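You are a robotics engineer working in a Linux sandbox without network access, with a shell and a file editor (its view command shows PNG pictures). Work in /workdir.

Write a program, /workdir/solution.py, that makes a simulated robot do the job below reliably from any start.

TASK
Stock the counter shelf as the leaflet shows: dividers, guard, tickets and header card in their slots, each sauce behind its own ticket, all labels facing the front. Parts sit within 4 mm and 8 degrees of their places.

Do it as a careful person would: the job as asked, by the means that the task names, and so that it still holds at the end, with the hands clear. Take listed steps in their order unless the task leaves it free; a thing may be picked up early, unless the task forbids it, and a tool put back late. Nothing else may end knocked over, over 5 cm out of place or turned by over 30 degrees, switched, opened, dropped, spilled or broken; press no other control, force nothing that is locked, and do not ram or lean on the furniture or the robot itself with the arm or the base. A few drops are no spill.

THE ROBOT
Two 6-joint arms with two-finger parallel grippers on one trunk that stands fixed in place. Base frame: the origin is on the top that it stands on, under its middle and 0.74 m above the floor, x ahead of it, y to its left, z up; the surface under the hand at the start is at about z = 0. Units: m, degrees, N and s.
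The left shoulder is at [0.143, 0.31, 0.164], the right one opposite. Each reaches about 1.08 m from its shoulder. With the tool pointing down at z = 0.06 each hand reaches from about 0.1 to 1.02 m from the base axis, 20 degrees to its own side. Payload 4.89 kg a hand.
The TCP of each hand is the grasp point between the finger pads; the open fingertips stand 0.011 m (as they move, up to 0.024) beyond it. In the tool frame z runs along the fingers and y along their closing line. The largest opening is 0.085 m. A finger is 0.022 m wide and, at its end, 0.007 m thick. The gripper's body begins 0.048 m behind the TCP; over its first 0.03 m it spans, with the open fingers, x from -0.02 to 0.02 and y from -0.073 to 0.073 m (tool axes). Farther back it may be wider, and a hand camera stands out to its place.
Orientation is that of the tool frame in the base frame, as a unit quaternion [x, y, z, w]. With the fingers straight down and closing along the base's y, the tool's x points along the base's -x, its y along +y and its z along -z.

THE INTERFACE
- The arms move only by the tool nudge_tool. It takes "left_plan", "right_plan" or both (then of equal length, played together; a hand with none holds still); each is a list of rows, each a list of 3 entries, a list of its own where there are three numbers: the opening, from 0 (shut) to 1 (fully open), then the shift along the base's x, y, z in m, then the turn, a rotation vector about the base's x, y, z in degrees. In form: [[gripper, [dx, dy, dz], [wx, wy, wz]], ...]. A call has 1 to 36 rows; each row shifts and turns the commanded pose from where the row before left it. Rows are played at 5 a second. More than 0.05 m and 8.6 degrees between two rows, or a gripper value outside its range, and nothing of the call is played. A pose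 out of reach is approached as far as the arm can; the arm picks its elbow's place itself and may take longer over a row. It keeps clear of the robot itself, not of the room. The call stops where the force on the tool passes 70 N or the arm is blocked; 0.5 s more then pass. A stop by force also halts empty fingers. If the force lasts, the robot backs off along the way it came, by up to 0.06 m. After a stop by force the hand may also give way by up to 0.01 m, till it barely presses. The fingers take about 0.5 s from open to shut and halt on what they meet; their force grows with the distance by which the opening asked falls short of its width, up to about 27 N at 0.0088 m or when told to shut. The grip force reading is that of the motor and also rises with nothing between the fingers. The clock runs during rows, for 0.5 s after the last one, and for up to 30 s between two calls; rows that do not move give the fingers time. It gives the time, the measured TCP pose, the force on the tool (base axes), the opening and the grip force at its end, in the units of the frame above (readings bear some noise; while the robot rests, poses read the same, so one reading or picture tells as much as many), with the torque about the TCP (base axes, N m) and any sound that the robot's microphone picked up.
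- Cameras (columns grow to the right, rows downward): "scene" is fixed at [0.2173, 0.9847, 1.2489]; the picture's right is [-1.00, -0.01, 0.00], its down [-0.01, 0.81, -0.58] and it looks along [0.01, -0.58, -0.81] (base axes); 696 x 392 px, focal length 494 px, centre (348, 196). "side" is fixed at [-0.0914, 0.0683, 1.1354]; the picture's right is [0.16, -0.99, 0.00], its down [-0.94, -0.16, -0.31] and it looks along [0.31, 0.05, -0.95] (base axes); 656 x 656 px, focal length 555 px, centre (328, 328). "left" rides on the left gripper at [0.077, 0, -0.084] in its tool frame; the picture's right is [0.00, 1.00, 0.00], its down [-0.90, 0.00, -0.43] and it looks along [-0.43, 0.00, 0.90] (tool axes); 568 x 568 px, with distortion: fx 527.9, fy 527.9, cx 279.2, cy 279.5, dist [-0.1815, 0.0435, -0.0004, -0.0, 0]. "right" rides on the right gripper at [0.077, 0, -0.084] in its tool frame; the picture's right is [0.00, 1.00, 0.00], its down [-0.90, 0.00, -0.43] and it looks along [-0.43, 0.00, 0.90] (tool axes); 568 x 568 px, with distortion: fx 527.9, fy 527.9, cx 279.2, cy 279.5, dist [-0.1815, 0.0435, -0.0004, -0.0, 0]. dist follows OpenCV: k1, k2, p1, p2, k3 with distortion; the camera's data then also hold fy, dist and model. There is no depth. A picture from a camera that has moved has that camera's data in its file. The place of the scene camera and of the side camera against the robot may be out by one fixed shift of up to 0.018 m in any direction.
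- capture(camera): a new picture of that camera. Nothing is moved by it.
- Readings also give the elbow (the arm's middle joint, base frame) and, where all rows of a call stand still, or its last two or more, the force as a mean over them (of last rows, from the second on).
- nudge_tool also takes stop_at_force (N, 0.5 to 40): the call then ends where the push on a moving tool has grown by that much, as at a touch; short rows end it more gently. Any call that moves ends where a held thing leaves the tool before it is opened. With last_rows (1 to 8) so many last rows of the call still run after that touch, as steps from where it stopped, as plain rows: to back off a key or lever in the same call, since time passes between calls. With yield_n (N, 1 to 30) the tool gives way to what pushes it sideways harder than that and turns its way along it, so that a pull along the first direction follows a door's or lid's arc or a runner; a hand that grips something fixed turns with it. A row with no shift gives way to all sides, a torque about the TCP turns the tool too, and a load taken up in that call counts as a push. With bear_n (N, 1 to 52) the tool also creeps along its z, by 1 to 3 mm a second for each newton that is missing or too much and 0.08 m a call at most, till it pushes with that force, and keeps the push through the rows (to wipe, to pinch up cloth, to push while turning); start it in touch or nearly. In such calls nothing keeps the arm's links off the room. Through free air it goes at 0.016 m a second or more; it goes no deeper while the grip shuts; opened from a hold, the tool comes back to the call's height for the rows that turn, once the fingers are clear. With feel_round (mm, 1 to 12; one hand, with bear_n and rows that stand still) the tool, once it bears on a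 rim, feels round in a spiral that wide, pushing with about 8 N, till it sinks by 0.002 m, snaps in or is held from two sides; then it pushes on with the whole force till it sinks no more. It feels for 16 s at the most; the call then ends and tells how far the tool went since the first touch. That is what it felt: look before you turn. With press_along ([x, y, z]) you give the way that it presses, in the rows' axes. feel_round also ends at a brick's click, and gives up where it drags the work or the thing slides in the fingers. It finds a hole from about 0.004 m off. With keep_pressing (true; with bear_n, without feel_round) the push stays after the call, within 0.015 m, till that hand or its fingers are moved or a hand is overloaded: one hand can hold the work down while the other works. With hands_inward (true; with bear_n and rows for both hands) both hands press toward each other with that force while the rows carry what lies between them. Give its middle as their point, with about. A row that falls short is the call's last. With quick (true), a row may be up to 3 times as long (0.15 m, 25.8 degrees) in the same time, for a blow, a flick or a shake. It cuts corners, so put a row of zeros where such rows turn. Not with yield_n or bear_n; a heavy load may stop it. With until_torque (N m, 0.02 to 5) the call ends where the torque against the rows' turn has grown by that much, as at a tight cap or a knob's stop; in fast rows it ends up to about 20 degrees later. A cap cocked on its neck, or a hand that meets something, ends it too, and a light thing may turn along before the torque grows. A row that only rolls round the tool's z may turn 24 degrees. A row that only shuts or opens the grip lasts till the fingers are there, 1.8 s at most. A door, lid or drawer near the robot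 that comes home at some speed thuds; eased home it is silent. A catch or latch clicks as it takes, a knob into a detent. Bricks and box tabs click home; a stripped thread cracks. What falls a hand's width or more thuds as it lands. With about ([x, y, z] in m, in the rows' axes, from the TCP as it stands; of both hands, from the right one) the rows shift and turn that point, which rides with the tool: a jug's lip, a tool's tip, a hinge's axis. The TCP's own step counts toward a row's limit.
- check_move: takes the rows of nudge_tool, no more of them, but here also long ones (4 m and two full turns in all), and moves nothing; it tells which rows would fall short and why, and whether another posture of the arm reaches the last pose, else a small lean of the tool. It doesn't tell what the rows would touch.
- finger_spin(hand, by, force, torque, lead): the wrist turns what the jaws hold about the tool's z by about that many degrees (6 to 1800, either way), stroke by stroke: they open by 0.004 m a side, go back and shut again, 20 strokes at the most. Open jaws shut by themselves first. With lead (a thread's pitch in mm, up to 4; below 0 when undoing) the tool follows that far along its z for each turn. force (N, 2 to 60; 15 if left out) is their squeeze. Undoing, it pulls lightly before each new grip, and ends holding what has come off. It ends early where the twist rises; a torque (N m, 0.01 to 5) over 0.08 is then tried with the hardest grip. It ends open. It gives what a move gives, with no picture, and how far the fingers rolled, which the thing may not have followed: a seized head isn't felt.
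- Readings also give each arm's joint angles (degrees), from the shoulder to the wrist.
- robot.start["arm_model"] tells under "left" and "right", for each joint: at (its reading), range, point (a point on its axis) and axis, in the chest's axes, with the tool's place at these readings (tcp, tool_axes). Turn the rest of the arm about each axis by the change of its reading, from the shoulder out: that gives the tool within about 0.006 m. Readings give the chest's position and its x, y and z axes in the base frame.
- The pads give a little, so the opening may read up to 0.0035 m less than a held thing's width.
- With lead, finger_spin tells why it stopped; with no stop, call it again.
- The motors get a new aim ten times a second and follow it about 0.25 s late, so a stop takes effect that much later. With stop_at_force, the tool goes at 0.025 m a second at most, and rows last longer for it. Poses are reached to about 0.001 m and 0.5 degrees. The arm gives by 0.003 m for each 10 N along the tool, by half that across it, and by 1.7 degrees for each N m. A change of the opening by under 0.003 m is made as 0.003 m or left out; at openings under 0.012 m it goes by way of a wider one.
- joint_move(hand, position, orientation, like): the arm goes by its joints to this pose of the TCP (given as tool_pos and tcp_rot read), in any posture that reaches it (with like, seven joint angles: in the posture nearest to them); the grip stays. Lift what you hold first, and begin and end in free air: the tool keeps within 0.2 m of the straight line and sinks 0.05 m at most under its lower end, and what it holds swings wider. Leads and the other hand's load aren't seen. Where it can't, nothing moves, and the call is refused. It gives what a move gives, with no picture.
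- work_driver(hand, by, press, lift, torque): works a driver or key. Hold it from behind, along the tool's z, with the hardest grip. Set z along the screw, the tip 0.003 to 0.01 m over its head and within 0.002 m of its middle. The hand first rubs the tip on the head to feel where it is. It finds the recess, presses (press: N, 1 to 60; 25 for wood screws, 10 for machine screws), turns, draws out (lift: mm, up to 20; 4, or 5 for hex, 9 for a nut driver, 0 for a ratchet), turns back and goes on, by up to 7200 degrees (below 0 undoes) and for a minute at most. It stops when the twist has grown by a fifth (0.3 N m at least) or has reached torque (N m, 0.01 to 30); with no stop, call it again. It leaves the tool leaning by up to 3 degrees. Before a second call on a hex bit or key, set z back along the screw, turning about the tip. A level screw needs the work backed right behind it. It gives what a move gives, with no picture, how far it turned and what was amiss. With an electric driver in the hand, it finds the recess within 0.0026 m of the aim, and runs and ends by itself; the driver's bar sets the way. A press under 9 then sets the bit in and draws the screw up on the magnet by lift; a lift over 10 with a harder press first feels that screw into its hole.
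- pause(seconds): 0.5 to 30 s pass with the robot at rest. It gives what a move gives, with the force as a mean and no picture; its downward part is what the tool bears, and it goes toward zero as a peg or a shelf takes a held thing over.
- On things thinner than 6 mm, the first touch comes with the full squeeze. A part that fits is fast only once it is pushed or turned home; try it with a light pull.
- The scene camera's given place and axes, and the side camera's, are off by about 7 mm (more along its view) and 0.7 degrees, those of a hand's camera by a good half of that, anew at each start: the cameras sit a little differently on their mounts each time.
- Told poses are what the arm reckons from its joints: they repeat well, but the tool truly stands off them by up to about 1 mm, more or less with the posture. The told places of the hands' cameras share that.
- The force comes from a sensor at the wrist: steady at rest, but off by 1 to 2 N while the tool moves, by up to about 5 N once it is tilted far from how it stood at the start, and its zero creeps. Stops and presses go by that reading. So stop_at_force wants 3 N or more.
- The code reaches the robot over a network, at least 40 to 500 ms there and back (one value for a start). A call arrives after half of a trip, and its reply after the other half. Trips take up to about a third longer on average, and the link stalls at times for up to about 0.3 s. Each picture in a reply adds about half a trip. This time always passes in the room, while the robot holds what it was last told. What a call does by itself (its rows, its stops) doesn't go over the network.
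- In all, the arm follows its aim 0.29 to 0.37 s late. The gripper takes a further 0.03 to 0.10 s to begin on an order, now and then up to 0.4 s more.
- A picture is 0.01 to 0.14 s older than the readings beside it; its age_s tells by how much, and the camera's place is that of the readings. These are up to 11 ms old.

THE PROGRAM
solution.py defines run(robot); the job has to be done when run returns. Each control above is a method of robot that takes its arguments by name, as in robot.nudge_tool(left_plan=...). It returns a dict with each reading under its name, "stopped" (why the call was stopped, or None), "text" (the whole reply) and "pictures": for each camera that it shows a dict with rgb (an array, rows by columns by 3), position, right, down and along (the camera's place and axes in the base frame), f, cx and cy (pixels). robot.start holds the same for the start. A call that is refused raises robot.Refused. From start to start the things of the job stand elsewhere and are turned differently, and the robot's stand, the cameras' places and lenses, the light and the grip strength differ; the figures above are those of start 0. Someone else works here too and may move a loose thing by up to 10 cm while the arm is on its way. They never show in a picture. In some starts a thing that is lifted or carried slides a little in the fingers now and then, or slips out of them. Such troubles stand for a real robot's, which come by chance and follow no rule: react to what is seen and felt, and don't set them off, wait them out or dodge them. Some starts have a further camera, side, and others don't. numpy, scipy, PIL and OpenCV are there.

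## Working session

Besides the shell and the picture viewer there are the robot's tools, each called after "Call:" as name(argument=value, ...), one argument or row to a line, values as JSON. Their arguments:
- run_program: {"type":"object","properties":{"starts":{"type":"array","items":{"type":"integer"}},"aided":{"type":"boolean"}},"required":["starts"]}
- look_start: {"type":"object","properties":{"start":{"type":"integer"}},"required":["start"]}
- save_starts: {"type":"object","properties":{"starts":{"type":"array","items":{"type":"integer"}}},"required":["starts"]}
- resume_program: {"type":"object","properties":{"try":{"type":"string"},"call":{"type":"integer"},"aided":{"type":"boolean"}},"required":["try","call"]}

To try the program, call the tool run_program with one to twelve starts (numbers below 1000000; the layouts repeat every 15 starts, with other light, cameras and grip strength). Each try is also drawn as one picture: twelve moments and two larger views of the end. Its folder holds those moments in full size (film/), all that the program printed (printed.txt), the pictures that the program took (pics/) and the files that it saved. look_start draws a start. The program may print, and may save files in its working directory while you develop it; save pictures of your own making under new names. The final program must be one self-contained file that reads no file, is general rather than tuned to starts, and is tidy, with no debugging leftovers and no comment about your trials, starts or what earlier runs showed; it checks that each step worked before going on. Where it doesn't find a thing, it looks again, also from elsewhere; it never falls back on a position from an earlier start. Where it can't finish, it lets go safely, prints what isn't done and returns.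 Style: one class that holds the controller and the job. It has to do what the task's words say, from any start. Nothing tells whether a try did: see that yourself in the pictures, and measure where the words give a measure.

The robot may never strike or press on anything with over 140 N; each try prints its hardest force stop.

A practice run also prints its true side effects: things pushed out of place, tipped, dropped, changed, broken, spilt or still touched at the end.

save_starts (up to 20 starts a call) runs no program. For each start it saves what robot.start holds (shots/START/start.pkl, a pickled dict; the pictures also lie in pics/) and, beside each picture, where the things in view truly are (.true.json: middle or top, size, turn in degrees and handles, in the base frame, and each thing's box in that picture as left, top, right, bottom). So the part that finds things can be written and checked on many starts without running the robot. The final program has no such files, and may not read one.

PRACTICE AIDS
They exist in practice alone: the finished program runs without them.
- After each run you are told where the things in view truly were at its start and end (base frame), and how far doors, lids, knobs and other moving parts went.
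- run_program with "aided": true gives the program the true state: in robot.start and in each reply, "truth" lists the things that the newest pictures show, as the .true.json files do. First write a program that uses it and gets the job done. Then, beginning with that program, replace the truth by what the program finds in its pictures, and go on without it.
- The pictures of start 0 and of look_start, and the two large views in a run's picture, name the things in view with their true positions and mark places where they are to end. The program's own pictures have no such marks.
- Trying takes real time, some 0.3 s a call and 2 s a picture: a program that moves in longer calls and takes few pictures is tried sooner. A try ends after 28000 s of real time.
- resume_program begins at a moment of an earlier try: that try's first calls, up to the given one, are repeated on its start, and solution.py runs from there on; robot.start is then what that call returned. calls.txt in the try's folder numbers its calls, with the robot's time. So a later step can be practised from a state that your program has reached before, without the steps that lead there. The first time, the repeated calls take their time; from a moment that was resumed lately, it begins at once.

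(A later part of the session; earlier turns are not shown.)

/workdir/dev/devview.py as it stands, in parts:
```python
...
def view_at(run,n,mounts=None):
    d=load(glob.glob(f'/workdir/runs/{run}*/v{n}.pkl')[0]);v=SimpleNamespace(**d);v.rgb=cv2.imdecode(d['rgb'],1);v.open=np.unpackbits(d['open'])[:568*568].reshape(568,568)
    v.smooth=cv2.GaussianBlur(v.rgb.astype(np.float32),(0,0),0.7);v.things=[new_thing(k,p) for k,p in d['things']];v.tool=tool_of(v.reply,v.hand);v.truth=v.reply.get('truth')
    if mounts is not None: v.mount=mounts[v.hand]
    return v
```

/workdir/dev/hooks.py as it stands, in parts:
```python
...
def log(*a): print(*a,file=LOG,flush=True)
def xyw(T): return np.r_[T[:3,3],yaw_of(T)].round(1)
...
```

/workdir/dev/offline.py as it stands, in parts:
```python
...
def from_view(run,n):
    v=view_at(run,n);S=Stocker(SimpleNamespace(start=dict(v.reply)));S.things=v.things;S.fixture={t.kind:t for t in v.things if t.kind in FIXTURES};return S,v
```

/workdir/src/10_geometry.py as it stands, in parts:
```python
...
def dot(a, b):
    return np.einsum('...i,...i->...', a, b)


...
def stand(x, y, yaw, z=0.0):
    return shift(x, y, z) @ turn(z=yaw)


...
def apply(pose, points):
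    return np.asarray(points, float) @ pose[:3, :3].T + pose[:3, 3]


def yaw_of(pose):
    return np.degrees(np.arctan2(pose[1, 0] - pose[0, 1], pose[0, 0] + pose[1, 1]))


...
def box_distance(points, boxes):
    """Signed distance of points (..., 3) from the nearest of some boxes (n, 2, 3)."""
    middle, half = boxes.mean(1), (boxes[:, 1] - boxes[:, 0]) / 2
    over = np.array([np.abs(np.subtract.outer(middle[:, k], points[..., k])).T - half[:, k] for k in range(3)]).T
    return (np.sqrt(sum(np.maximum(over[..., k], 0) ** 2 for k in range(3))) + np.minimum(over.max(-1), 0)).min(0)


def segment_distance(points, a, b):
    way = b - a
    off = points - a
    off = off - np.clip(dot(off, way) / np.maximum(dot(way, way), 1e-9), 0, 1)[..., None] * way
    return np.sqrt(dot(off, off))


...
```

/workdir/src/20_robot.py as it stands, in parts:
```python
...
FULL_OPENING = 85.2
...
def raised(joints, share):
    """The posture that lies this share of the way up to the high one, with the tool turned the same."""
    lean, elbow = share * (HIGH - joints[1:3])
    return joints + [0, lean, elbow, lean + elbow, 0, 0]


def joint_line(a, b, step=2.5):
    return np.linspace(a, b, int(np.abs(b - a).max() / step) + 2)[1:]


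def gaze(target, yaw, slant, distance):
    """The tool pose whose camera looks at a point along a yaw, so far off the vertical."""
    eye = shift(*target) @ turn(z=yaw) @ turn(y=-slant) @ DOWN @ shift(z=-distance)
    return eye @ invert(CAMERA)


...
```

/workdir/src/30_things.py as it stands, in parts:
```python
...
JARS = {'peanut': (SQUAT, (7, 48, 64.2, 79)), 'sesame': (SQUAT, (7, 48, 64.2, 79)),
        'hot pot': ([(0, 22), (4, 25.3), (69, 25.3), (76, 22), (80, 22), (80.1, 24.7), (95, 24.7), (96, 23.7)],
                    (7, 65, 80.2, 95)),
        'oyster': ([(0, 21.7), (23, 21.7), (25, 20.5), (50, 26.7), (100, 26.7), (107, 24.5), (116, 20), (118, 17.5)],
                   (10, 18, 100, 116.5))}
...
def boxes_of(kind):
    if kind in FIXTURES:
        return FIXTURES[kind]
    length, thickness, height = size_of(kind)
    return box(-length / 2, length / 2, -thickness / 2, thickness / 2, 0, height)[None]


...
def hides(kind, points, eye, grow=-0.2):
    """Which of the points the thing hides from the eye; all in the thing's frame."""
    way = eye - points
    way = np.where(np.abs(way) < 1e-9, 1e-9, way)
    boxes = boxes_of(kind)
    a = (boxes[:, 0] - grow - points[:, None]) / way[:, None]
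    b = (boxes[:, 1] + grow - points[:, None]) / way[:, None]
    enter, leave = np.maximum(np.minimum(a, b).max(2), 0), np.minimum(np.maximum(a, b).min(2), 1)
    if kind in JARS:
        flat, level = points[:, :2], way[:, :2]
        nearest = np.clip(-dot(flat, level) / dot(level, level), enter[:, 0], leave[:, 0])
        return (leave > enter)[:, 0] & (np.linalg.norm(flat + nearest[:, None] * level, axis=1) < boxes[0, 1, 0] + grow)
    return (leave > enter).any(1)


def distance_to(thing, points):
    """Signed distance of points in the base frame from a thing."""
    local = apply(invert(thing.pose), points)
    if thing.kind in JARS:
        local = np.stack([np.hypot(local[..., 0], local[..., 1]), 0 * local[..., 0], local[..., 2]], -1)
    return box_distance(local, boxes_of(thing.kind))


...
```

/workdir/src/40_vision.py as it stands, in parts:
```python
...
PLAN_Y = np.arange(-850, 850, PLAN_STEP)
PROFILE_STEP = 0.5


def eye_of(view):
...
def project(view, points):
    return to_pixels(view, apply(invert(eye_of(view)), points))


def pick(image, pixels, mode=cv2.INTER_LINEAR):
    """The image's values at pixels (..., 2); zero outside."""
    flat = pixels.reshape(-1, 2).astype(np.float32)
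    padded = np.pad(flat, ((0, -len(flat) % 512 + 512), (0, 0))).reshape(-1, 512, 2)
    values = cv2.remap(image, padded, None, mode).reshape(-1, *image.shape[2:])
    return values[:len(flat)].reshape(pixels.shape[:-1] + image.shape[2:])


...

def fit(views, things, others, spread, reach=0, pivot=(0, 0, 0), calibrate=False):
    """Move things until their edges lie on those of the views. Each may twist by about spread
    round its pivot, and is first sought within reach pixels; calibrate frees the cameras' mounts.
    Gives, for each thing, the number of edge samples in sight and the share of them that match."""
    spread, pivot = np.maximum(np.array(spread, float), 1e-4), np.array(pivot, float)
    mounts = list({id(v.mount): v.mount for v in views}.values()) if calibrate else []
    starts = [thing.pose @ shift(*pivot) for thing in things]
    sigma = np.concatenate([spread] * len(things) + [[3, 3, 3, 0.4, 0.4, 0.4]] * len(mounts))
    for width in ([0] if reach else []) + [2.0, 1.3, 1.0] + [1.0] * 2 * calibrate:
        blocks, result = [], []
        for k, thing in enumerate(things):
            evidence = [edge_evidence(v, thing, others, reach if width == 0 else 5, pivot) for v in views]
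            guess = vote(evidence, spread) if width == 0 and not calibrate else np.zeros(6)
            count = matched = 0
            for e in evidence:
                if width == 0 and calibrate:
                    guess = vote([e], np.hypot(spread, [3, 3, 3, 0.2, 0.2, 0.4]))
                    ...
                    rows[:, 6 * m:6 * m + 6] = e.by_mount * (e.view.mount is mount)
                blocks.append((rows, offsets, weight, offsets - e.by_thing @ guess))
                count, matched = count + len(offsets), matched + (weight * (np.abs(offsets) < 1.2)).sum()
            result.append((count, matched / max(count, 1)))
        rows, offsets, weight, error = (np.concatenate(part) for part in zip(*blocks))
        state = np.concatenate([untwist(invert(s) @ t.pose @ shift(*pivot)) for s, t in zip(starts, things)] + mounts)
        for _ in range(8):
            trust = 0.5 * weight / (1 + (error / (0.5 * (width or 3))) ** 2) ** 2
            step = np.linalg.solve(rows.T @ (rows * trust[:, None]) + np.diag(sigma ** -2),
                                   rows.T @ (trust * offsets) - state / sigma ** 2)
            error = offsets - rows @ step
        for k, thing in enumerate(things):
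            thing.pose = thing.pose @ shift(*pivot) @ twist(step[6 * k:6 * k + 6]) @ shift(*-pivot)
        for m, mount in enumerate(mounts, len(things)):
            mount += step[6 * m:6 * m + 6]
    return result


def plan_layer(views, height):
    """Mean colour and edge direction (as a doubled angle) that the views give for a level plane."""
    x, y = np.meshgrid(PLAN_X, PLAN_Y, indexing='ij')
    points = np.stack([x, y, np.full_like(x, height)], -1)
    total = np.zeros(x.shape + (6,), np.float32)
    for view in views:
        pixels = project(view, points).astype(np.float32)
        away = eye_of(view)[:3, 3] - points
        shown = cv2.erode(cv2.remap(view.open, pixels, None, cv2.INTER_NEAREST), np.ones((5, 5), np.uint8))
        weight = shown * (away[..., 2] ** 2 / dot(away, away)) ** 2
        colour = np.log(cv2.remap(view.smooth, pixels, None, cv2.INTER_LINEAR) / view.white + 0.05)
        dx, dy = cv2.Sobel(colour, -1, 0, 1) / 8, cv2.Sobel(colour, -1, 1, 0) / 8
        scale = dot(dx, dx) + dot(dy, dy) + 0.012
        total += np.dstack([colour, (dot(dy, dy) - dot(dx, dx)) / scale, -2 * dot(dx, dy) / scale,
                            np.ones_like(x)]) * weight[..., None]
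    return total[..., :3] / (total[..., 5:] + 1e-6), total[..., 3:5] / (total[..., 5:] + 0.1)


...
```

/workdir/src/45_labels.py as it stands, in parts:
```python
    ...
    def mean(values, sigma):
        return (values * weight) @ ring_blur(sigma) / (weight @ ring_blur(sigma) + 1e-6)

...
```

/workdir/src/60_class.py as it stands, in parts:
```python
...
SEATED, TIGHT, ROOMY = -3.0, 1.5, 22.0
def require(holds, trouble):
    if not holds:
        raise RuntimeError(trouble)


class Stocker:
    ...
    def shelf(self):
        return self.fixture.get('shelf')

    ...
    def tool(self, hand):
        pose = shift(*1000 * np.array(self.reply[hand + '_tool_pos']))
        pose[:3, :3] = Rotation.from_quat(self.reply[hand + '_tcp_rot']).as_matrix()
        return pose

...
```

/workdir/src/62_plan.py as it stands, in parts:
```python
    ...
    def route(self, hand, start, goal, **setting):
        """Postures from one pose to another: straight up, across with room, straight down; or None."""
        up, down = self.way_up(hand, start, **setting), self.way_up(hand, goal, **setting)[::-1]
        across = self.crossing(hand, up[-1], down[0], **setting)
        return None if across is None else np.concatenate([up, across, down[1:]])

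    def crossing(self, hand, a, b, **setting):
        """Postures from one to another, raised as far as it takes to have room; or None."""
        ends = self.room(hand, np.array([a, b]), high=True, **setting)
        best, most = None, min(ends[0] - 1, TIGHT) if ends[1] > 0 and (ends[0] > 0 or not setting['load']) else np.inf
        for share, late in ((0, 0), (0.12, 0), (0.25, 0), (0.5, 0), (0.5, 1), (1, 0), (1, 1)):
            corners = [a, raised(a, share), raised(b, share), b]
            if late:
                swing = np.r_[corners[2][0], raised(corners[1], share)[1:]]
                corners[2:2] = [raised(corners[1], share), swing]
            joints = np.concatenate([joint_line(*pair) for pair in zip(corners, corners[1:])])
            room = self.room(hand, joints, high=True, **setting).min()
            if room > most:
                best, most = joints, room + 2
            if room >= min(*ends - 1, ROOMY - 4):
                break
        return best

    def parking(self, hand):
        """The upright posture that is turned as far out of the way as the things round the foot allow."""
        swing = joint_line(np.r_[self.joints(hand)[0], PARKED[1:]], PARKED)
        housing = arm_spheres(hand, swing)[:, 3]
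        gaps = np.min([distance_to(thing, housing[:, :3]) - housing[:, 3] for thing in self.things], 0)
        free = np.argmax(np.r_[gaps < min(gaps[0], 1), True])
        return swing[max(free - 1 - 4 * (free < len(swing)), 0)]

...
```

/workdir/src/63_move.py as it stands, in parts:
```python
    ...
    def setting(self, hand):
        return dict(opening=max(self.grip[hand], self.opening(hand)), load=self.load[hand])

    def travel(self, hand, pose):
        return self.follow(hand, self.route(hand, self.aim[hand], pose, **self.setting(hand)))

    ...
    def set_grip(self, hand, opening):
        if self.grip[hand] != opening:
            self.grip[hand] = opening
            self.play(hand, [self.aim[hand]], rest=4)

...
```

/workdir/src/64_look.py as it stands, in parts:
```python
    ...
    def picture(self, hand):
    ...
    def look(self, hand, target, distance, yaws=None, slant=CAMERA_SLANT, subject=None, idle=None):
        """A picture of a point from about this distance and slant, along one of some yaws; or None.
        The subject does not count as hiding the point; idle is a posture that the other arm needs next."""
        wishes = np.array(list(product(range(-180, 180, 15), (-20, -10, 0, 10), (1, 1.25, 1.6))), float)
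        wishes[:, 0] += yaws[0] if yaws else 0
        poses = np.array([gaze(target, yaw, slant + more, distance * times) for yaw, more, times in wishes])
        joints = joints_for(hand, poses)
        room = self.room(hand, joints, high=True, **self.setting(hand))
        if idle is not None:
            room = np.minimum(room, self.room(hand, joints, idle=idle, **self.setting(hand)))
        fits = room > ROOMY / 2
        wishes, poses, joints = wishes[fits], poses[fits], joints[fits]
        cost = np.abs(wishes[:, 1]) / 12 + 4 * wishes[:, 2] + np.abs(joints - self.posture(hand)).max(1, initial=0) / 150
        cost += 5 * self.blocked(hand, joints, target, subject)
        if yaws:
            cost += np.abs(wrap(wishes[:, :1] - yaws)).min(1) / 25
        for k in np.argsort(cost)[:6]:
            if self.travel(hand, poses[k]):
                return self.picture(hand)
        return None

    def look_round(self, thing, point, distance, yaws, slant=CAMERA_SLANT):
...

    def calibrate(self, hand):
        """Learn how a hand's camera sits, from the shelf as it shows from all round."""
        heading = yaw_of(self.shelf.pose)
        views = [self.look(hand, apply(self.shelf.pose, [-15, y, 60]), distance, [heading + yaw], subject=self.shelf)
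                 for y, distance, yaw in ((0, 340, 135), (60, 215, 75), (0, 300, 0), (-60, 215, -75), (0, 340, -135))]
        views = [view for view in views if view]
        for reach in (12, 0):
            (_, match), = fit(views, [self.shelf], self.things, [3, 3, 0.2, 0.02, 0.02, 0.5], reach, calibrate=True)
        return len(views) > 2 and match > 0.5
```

View /tmp/m.png

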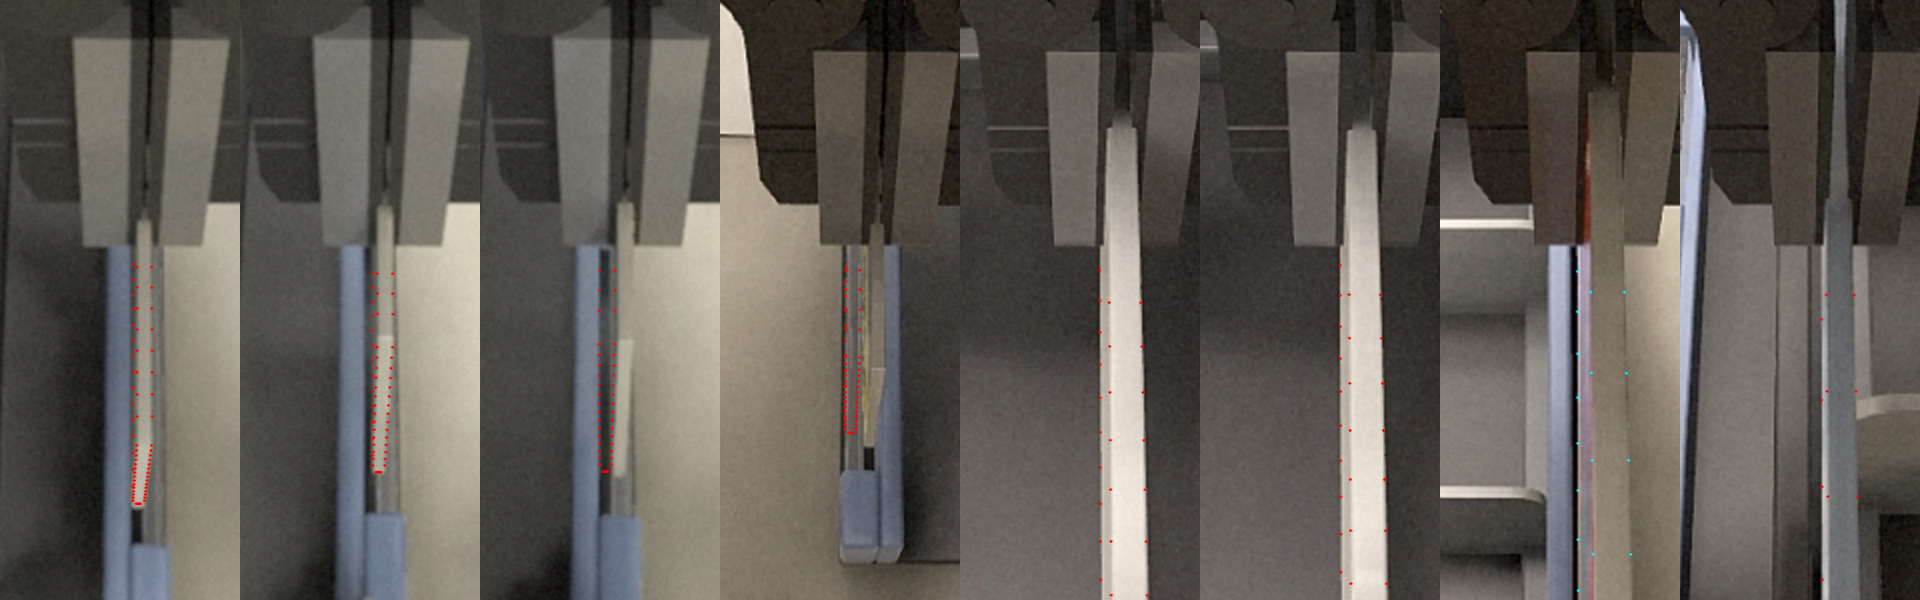

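```bash
cd /workdir; python3 - <<'E'
p='src/10_geometry.py';s=open(p).read()
old=s[s.index("    middle, half = boxes.mean(1), (boxes[:, 1]"):s.index("def segment_distance")]
s=s.replace(old,'''    flat = np.ascontiguousarray(np.reshape(points, (-1, 3)).T)[:, None]
    low, high = np.ascontiguousarray(boxes.transpose(1, 2, 0))[..., None]
    over = np.maximum(low - flat, flat - high)
    return (np.sqrt((np.maximum(over, 0) ** 2).sum(0)) + np.minimum(over.max(0), 0)).min(0).reshape(points.shape[:-1])


''')
open(p,'w').write(s)
p='src/30_things.py';s=open(p).read()
old=s[s.index("    way = eye - points\n    way = np.where"):s.index("def distance_to")]
s=s.replace(old,'''    way = eye - points
    way = np.where(np.abs(way) < 1e-9, 1e-9, way)
    boxes = boxes_of(kind)
    enter, leave = 0.0, 1.0
    for k in range(3):
        a, b = ((boxes[:, end, k, None] + more - points[:, k]) / way[:, k] for end, more in ((0, -grow), (1, grow)))
        enter, leave = np.maximum(enter, np.minimum(a, b)), np.minimum(leave, np.maximum(a, b))
    if kind in JARS:
        flat, level = points[:, :2], way[:, :2]
        nearest = flat + np.clip(-dot(flat, level) / dot(level, level), enter[0], leave[0])[:, None] * level
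        return (leave > enter)[0] & (dot(nearest, nearest) < (boxes[0, 1, 0] + grow) ** 2)
    return (leave > enter).any(0)


''')
open(p,'w').write(s)

p='src/40_vision.py';s=open(p).read()
s=s.replace('''def fit(views, things, others, spread, reach=0, pivot=(0, 0, 0), calibrate=False):
    """Move things until their edges lie on those of the views. Each may twist by about spread
    round its pivot, and is first sought within reach pixels; calibrate frees the cameras' mounts.
''','''def fit(views, things, others, spread, reach=0, pivot=(0, 0, 0), calibrate=False, pinned=False):
    """Move things until their edges lie on those of the views. Each may twist by about spread
    round its pivot, and is first sought within reach pixels. calibrate frees the cameras' mounts;
    pinned keeps the shut fingers where they are in the picture meanwhile.
''')
s=s.replace('''    for width in ([0] if reach''','''    pin = np.zeros(len(sigma))
    if pinned:
        pin[-6:] = 10 * np.r_[1, 0, 0, 0, np.radians(FINGER_DEPTH), 0]
    for width in ([0] if reach''')
s=s.replace("np.diag(sigma ** -2),","np.diag(sigma ** -2) + np.outer(pin, pin),")
s=s.replace("PROFILE_STEP = 0.5\n","PROFILE_STEP = 0.5\nFINGER_DEPTH = 112.0\n")
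s=s.replace('''def plan_layer(''','''def finger_offset(view, tool):
    """How far to the side of the tool's middle the shut fingers seem to stand."""
    y, z = np.meshgrid(np.arange(-15, 15.01, 0.1), np.arange(-6, 21))
    strip = np.log(pick(view.smooth, project(view, apply(tool, np.stack([11 + 0 * y, y, z], -1)))).mean(2) + 10)
    slopes = np.tanh(np.diff(strip, axis=1) / 0.04) * np.exp(-0.5 * (y[:, 1:] / 6) ** 2)
    return 0.05 * np.argmin(sum(np.convolve(row, row) for row in slopes)) - 14.95


def plan_layer(''')
open(p,'w').write(s)

p='src/62_plan.py';s=open(p).read()
old=s[s.index("    def crossing(self"):s.index("    def parking(self")]
s=s.replace(old,'''    def detours(self, hand, a, b, **setting):
        """Lists of corner postures from one posture to another: ever higher ones, then ones to the side."""
        for share in (0, 0.12, 0.25, 0.5, 1):
            yield a, raised(a, share), raised(b, share), b
        for share in (0.5, 1):
            top = raised(raised(a, share), share)
            yield a, top, np.r_[b[0], top[1:]], raised(b, share), b
        random = np.random.default_rng(0)
        aside = random.normal(size=(150, 6)) * [35, 15, 25, 20, 15, 30]
        aside[:, 3] += aside[:, 1] + aside[:, 2]
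        aside[:, 3:5] *= [[1, 0]] if setting['load'] else 1
        corners = a + random.uniform(size=(150, 1)) * (b - a) + aside
        corners = corners[self.room(hand, corners, high=True, **setting) > ROOMY]
        for corner in sorted(corners, key=lambda c: np.abs(c - a)[:3].max() + np.abs(c - b)[:3].max())[:24]:
            yield a, corner, b

    def crossing(self, hand, a, b, **setting):
        """Postures from one to another, by the first detour with room or else the least cramped; or None."""
        ends = self.room(hand, np.array([a, b]), high=True, **setting)
        if ends[1] < 0 or (ends[0] < 0 and setting['load']):
            return None
        best, least = None, 14.0
        for corners in self.detours(hand, a, b, **setting):
            joints = np.concatenate([joint_line(*pair) for pair in zip(corners, corners[1:])])
            room = self.room(hand, joints, high=True, **setting)
            gone = np.cumsum(np.abs(np.diff(np.r_[[a], joints], axis=0))[:, :3].max(1))
            wanted = np.minimum(np.minimum(ends[0] + gone, ends[1] + gone[-1] - gone) - 1, ROOMY - 4)
            if room.min() > min(ends[0] - 1, TIGHT) and (wanted - room).max() < least:
                best, least = joints, (wanted - room).max() - 2
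            if least < 0:
                break
        return best

''')
open(p,'w').write(s)

p='src/64_look.py';s=open(p).read()
s=s.replace('''        for k in np.argsort(cost)[:6]:
            if self.travel(hand, poses[k]):
                return self.picture(hand)
        return None
''','''        for _ in range(min(len(cost), 8)):
            pose = poses[cost.argmin()]
            if self.travel(hand, pose):
                return self.picture(hand)
            cost += 5 * (np.linalg.norm(poses[:, :3, 3] - pose[:3, 3], axis=1) < 90)
        return None
''')
old=s[s.index("    def calibrate(self"):]
s=s.replace(old,'''    def calibrate(self, hand):
        """Learn how a hand's camera sits, from its own shut fingers and the shelf as it shows from all round."""
        self.set_grip(hand, 0)
        self.mount[hand][0] -= finger_offset(self.picture(hand), self.tool(hand))
        self.set_grip(hand, FULL_OPENING)
        heading = yaw_of(self.shelf.pose)
        views = [self.look(hand, apply(self.shelf.pose, [-15, y, 60]), distance, [heading + yaw], subject=self.shelf)
                 for y, distance, yaw in ((0, 340, 135), (60, 215, 75), (0, 300, 0), (-60, 215, -75), (0, 340, -135))]
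        views = [view for view in views if view]
        require(len(views) > 2, 'too few views of the shelf')
        for reach in (12, 0):
            (_, match), = fit(views, [self.shelf], self.things, [3, 3, 0.2, 0.02, 0.02, 0.5], reach,
                              calibrate=True, pinned=True)
        require(match > 0.5, 'cannot make out the shelf')
''')
open(p,'w').write(s)
E
cat > /tmp/g.py <<'E'
import sys;A=sys.argv[1:];sys.argv=sys.argv[:1]
exec(open('/workdir/dev/offline.py').read())
for n in (48,52,56,60,30,34,40,44):
    v=view_at('017',n);print(n,v.hand,round(finger_offset(v,v.tool),2),end=' | ')
print()
for h,ns,m in (('left',range(10,15),52),('right',range(15,20),60)):
    w=view_at('017',m);V=[view_at('017',n,{h:w.mount}) for n in ns];sh=w.things[0];print(h,w.mount,[v.hand for v in V])
    print(fit(V,[sh],[],[3,3,.2,.02,.02,.5],12,calibrate=True),w.mount,xyw(sh.pose))
    w.mount[0]-=finger_offset(w,w.tool)
    for r in(12,0): print(fit(V,[sh],[],[3,3,.2,.02,.02,.5],r,calibrate=True,pinned=True),w.mount,xyw(sh.pose),finger_offset(w,w.tool))
S,v=from_view('017',48);h='right';t=[t for t in S.things if t.kind=='ticket'][0];target=t.pose[:3,3]
for w in ((30,55,264),(45,45,330),(45,55,264),(45,55,330),(60,55,264),(60,55,330),(75,55,264)):
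    t0=time.time();r=S.route(h,S.aim[h],gaze(target,*w),opening=85,load=None);print(w,r is not None and (len(r),S.room(h,r,85).min().round()),round(time.time()-t0,2))
E
python3 /tmp/g.py | cut -c1-1500
```

```text
48 left -0.7 | 52 left -0.55 | 56 left -0.85 | 60 right -0.85 | 30 right 0.2 | 34 right -1.6 | 40 right 1.35 | 44 right -1.05 | 
left [ 2.44 -1.43  1.66 -0.1  -0.04 -0.31] ['left', 'left', 'left', 'left', 'left']
[(3318, np.float32(0.8716932))] [ 2.47 -1.36  1.56 -0.1  -0.04 -0.31] [338.2  20.8  -0.2   0. ]
[(3320, np.float32(0.8722228))] [ 2.54 -1.35  1.53 -0.1  -0.05 -0.31] [338.2  20.8  -0.1   0. ] -0.4499999999999993
[(3318, np.float32(0.8714484))] [ 2.5  -1.37  1.54 -0.1  -0.05 -0.32] [338.2  20.8  -0.1   0. ] -0.4999999999999982
right [ 4.07 -3.03 -4.38 -0.27  0.13 -0.12] ['right', 'right', 'right', 'right', 'right']
[(3318, np.float32(0.9014627))] [ 4.06 -2.98 -4.46 -0.27  0.13 -0.13] [339.7  18.8  -0.2  -0. ]
[(3316, np.float32(0.8990382))] [ 4.08 -2.98 -4.45 -0.27  0.13 -0.12] [339.7  18.8  -0.2  -0. ] -0.8499999999999979
[(3317, np.float32(0.9015897))] [ 4.05 -2.97 -4.43 -0.27  0.13 -0.12] [339.7  18.8  -0.2  -0. ] -0.8499999999999979
(30, 55, 264) False 0.53
(45, 45, 330) (64, np.float64(19.0)) 0.19
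(45, 55, 264) (56, np.float64(6.0)) 0.54
(45, 55, 330) (53, np.float64(37.0)) 0.22
(60, 55, 264) (57, np.float64(15.0)) 0.56
(60, 55, 330) (61, np.float64(37.0)) 0.21
(75, 55, 264) (56, np.float64(4.0)) 0.57
```

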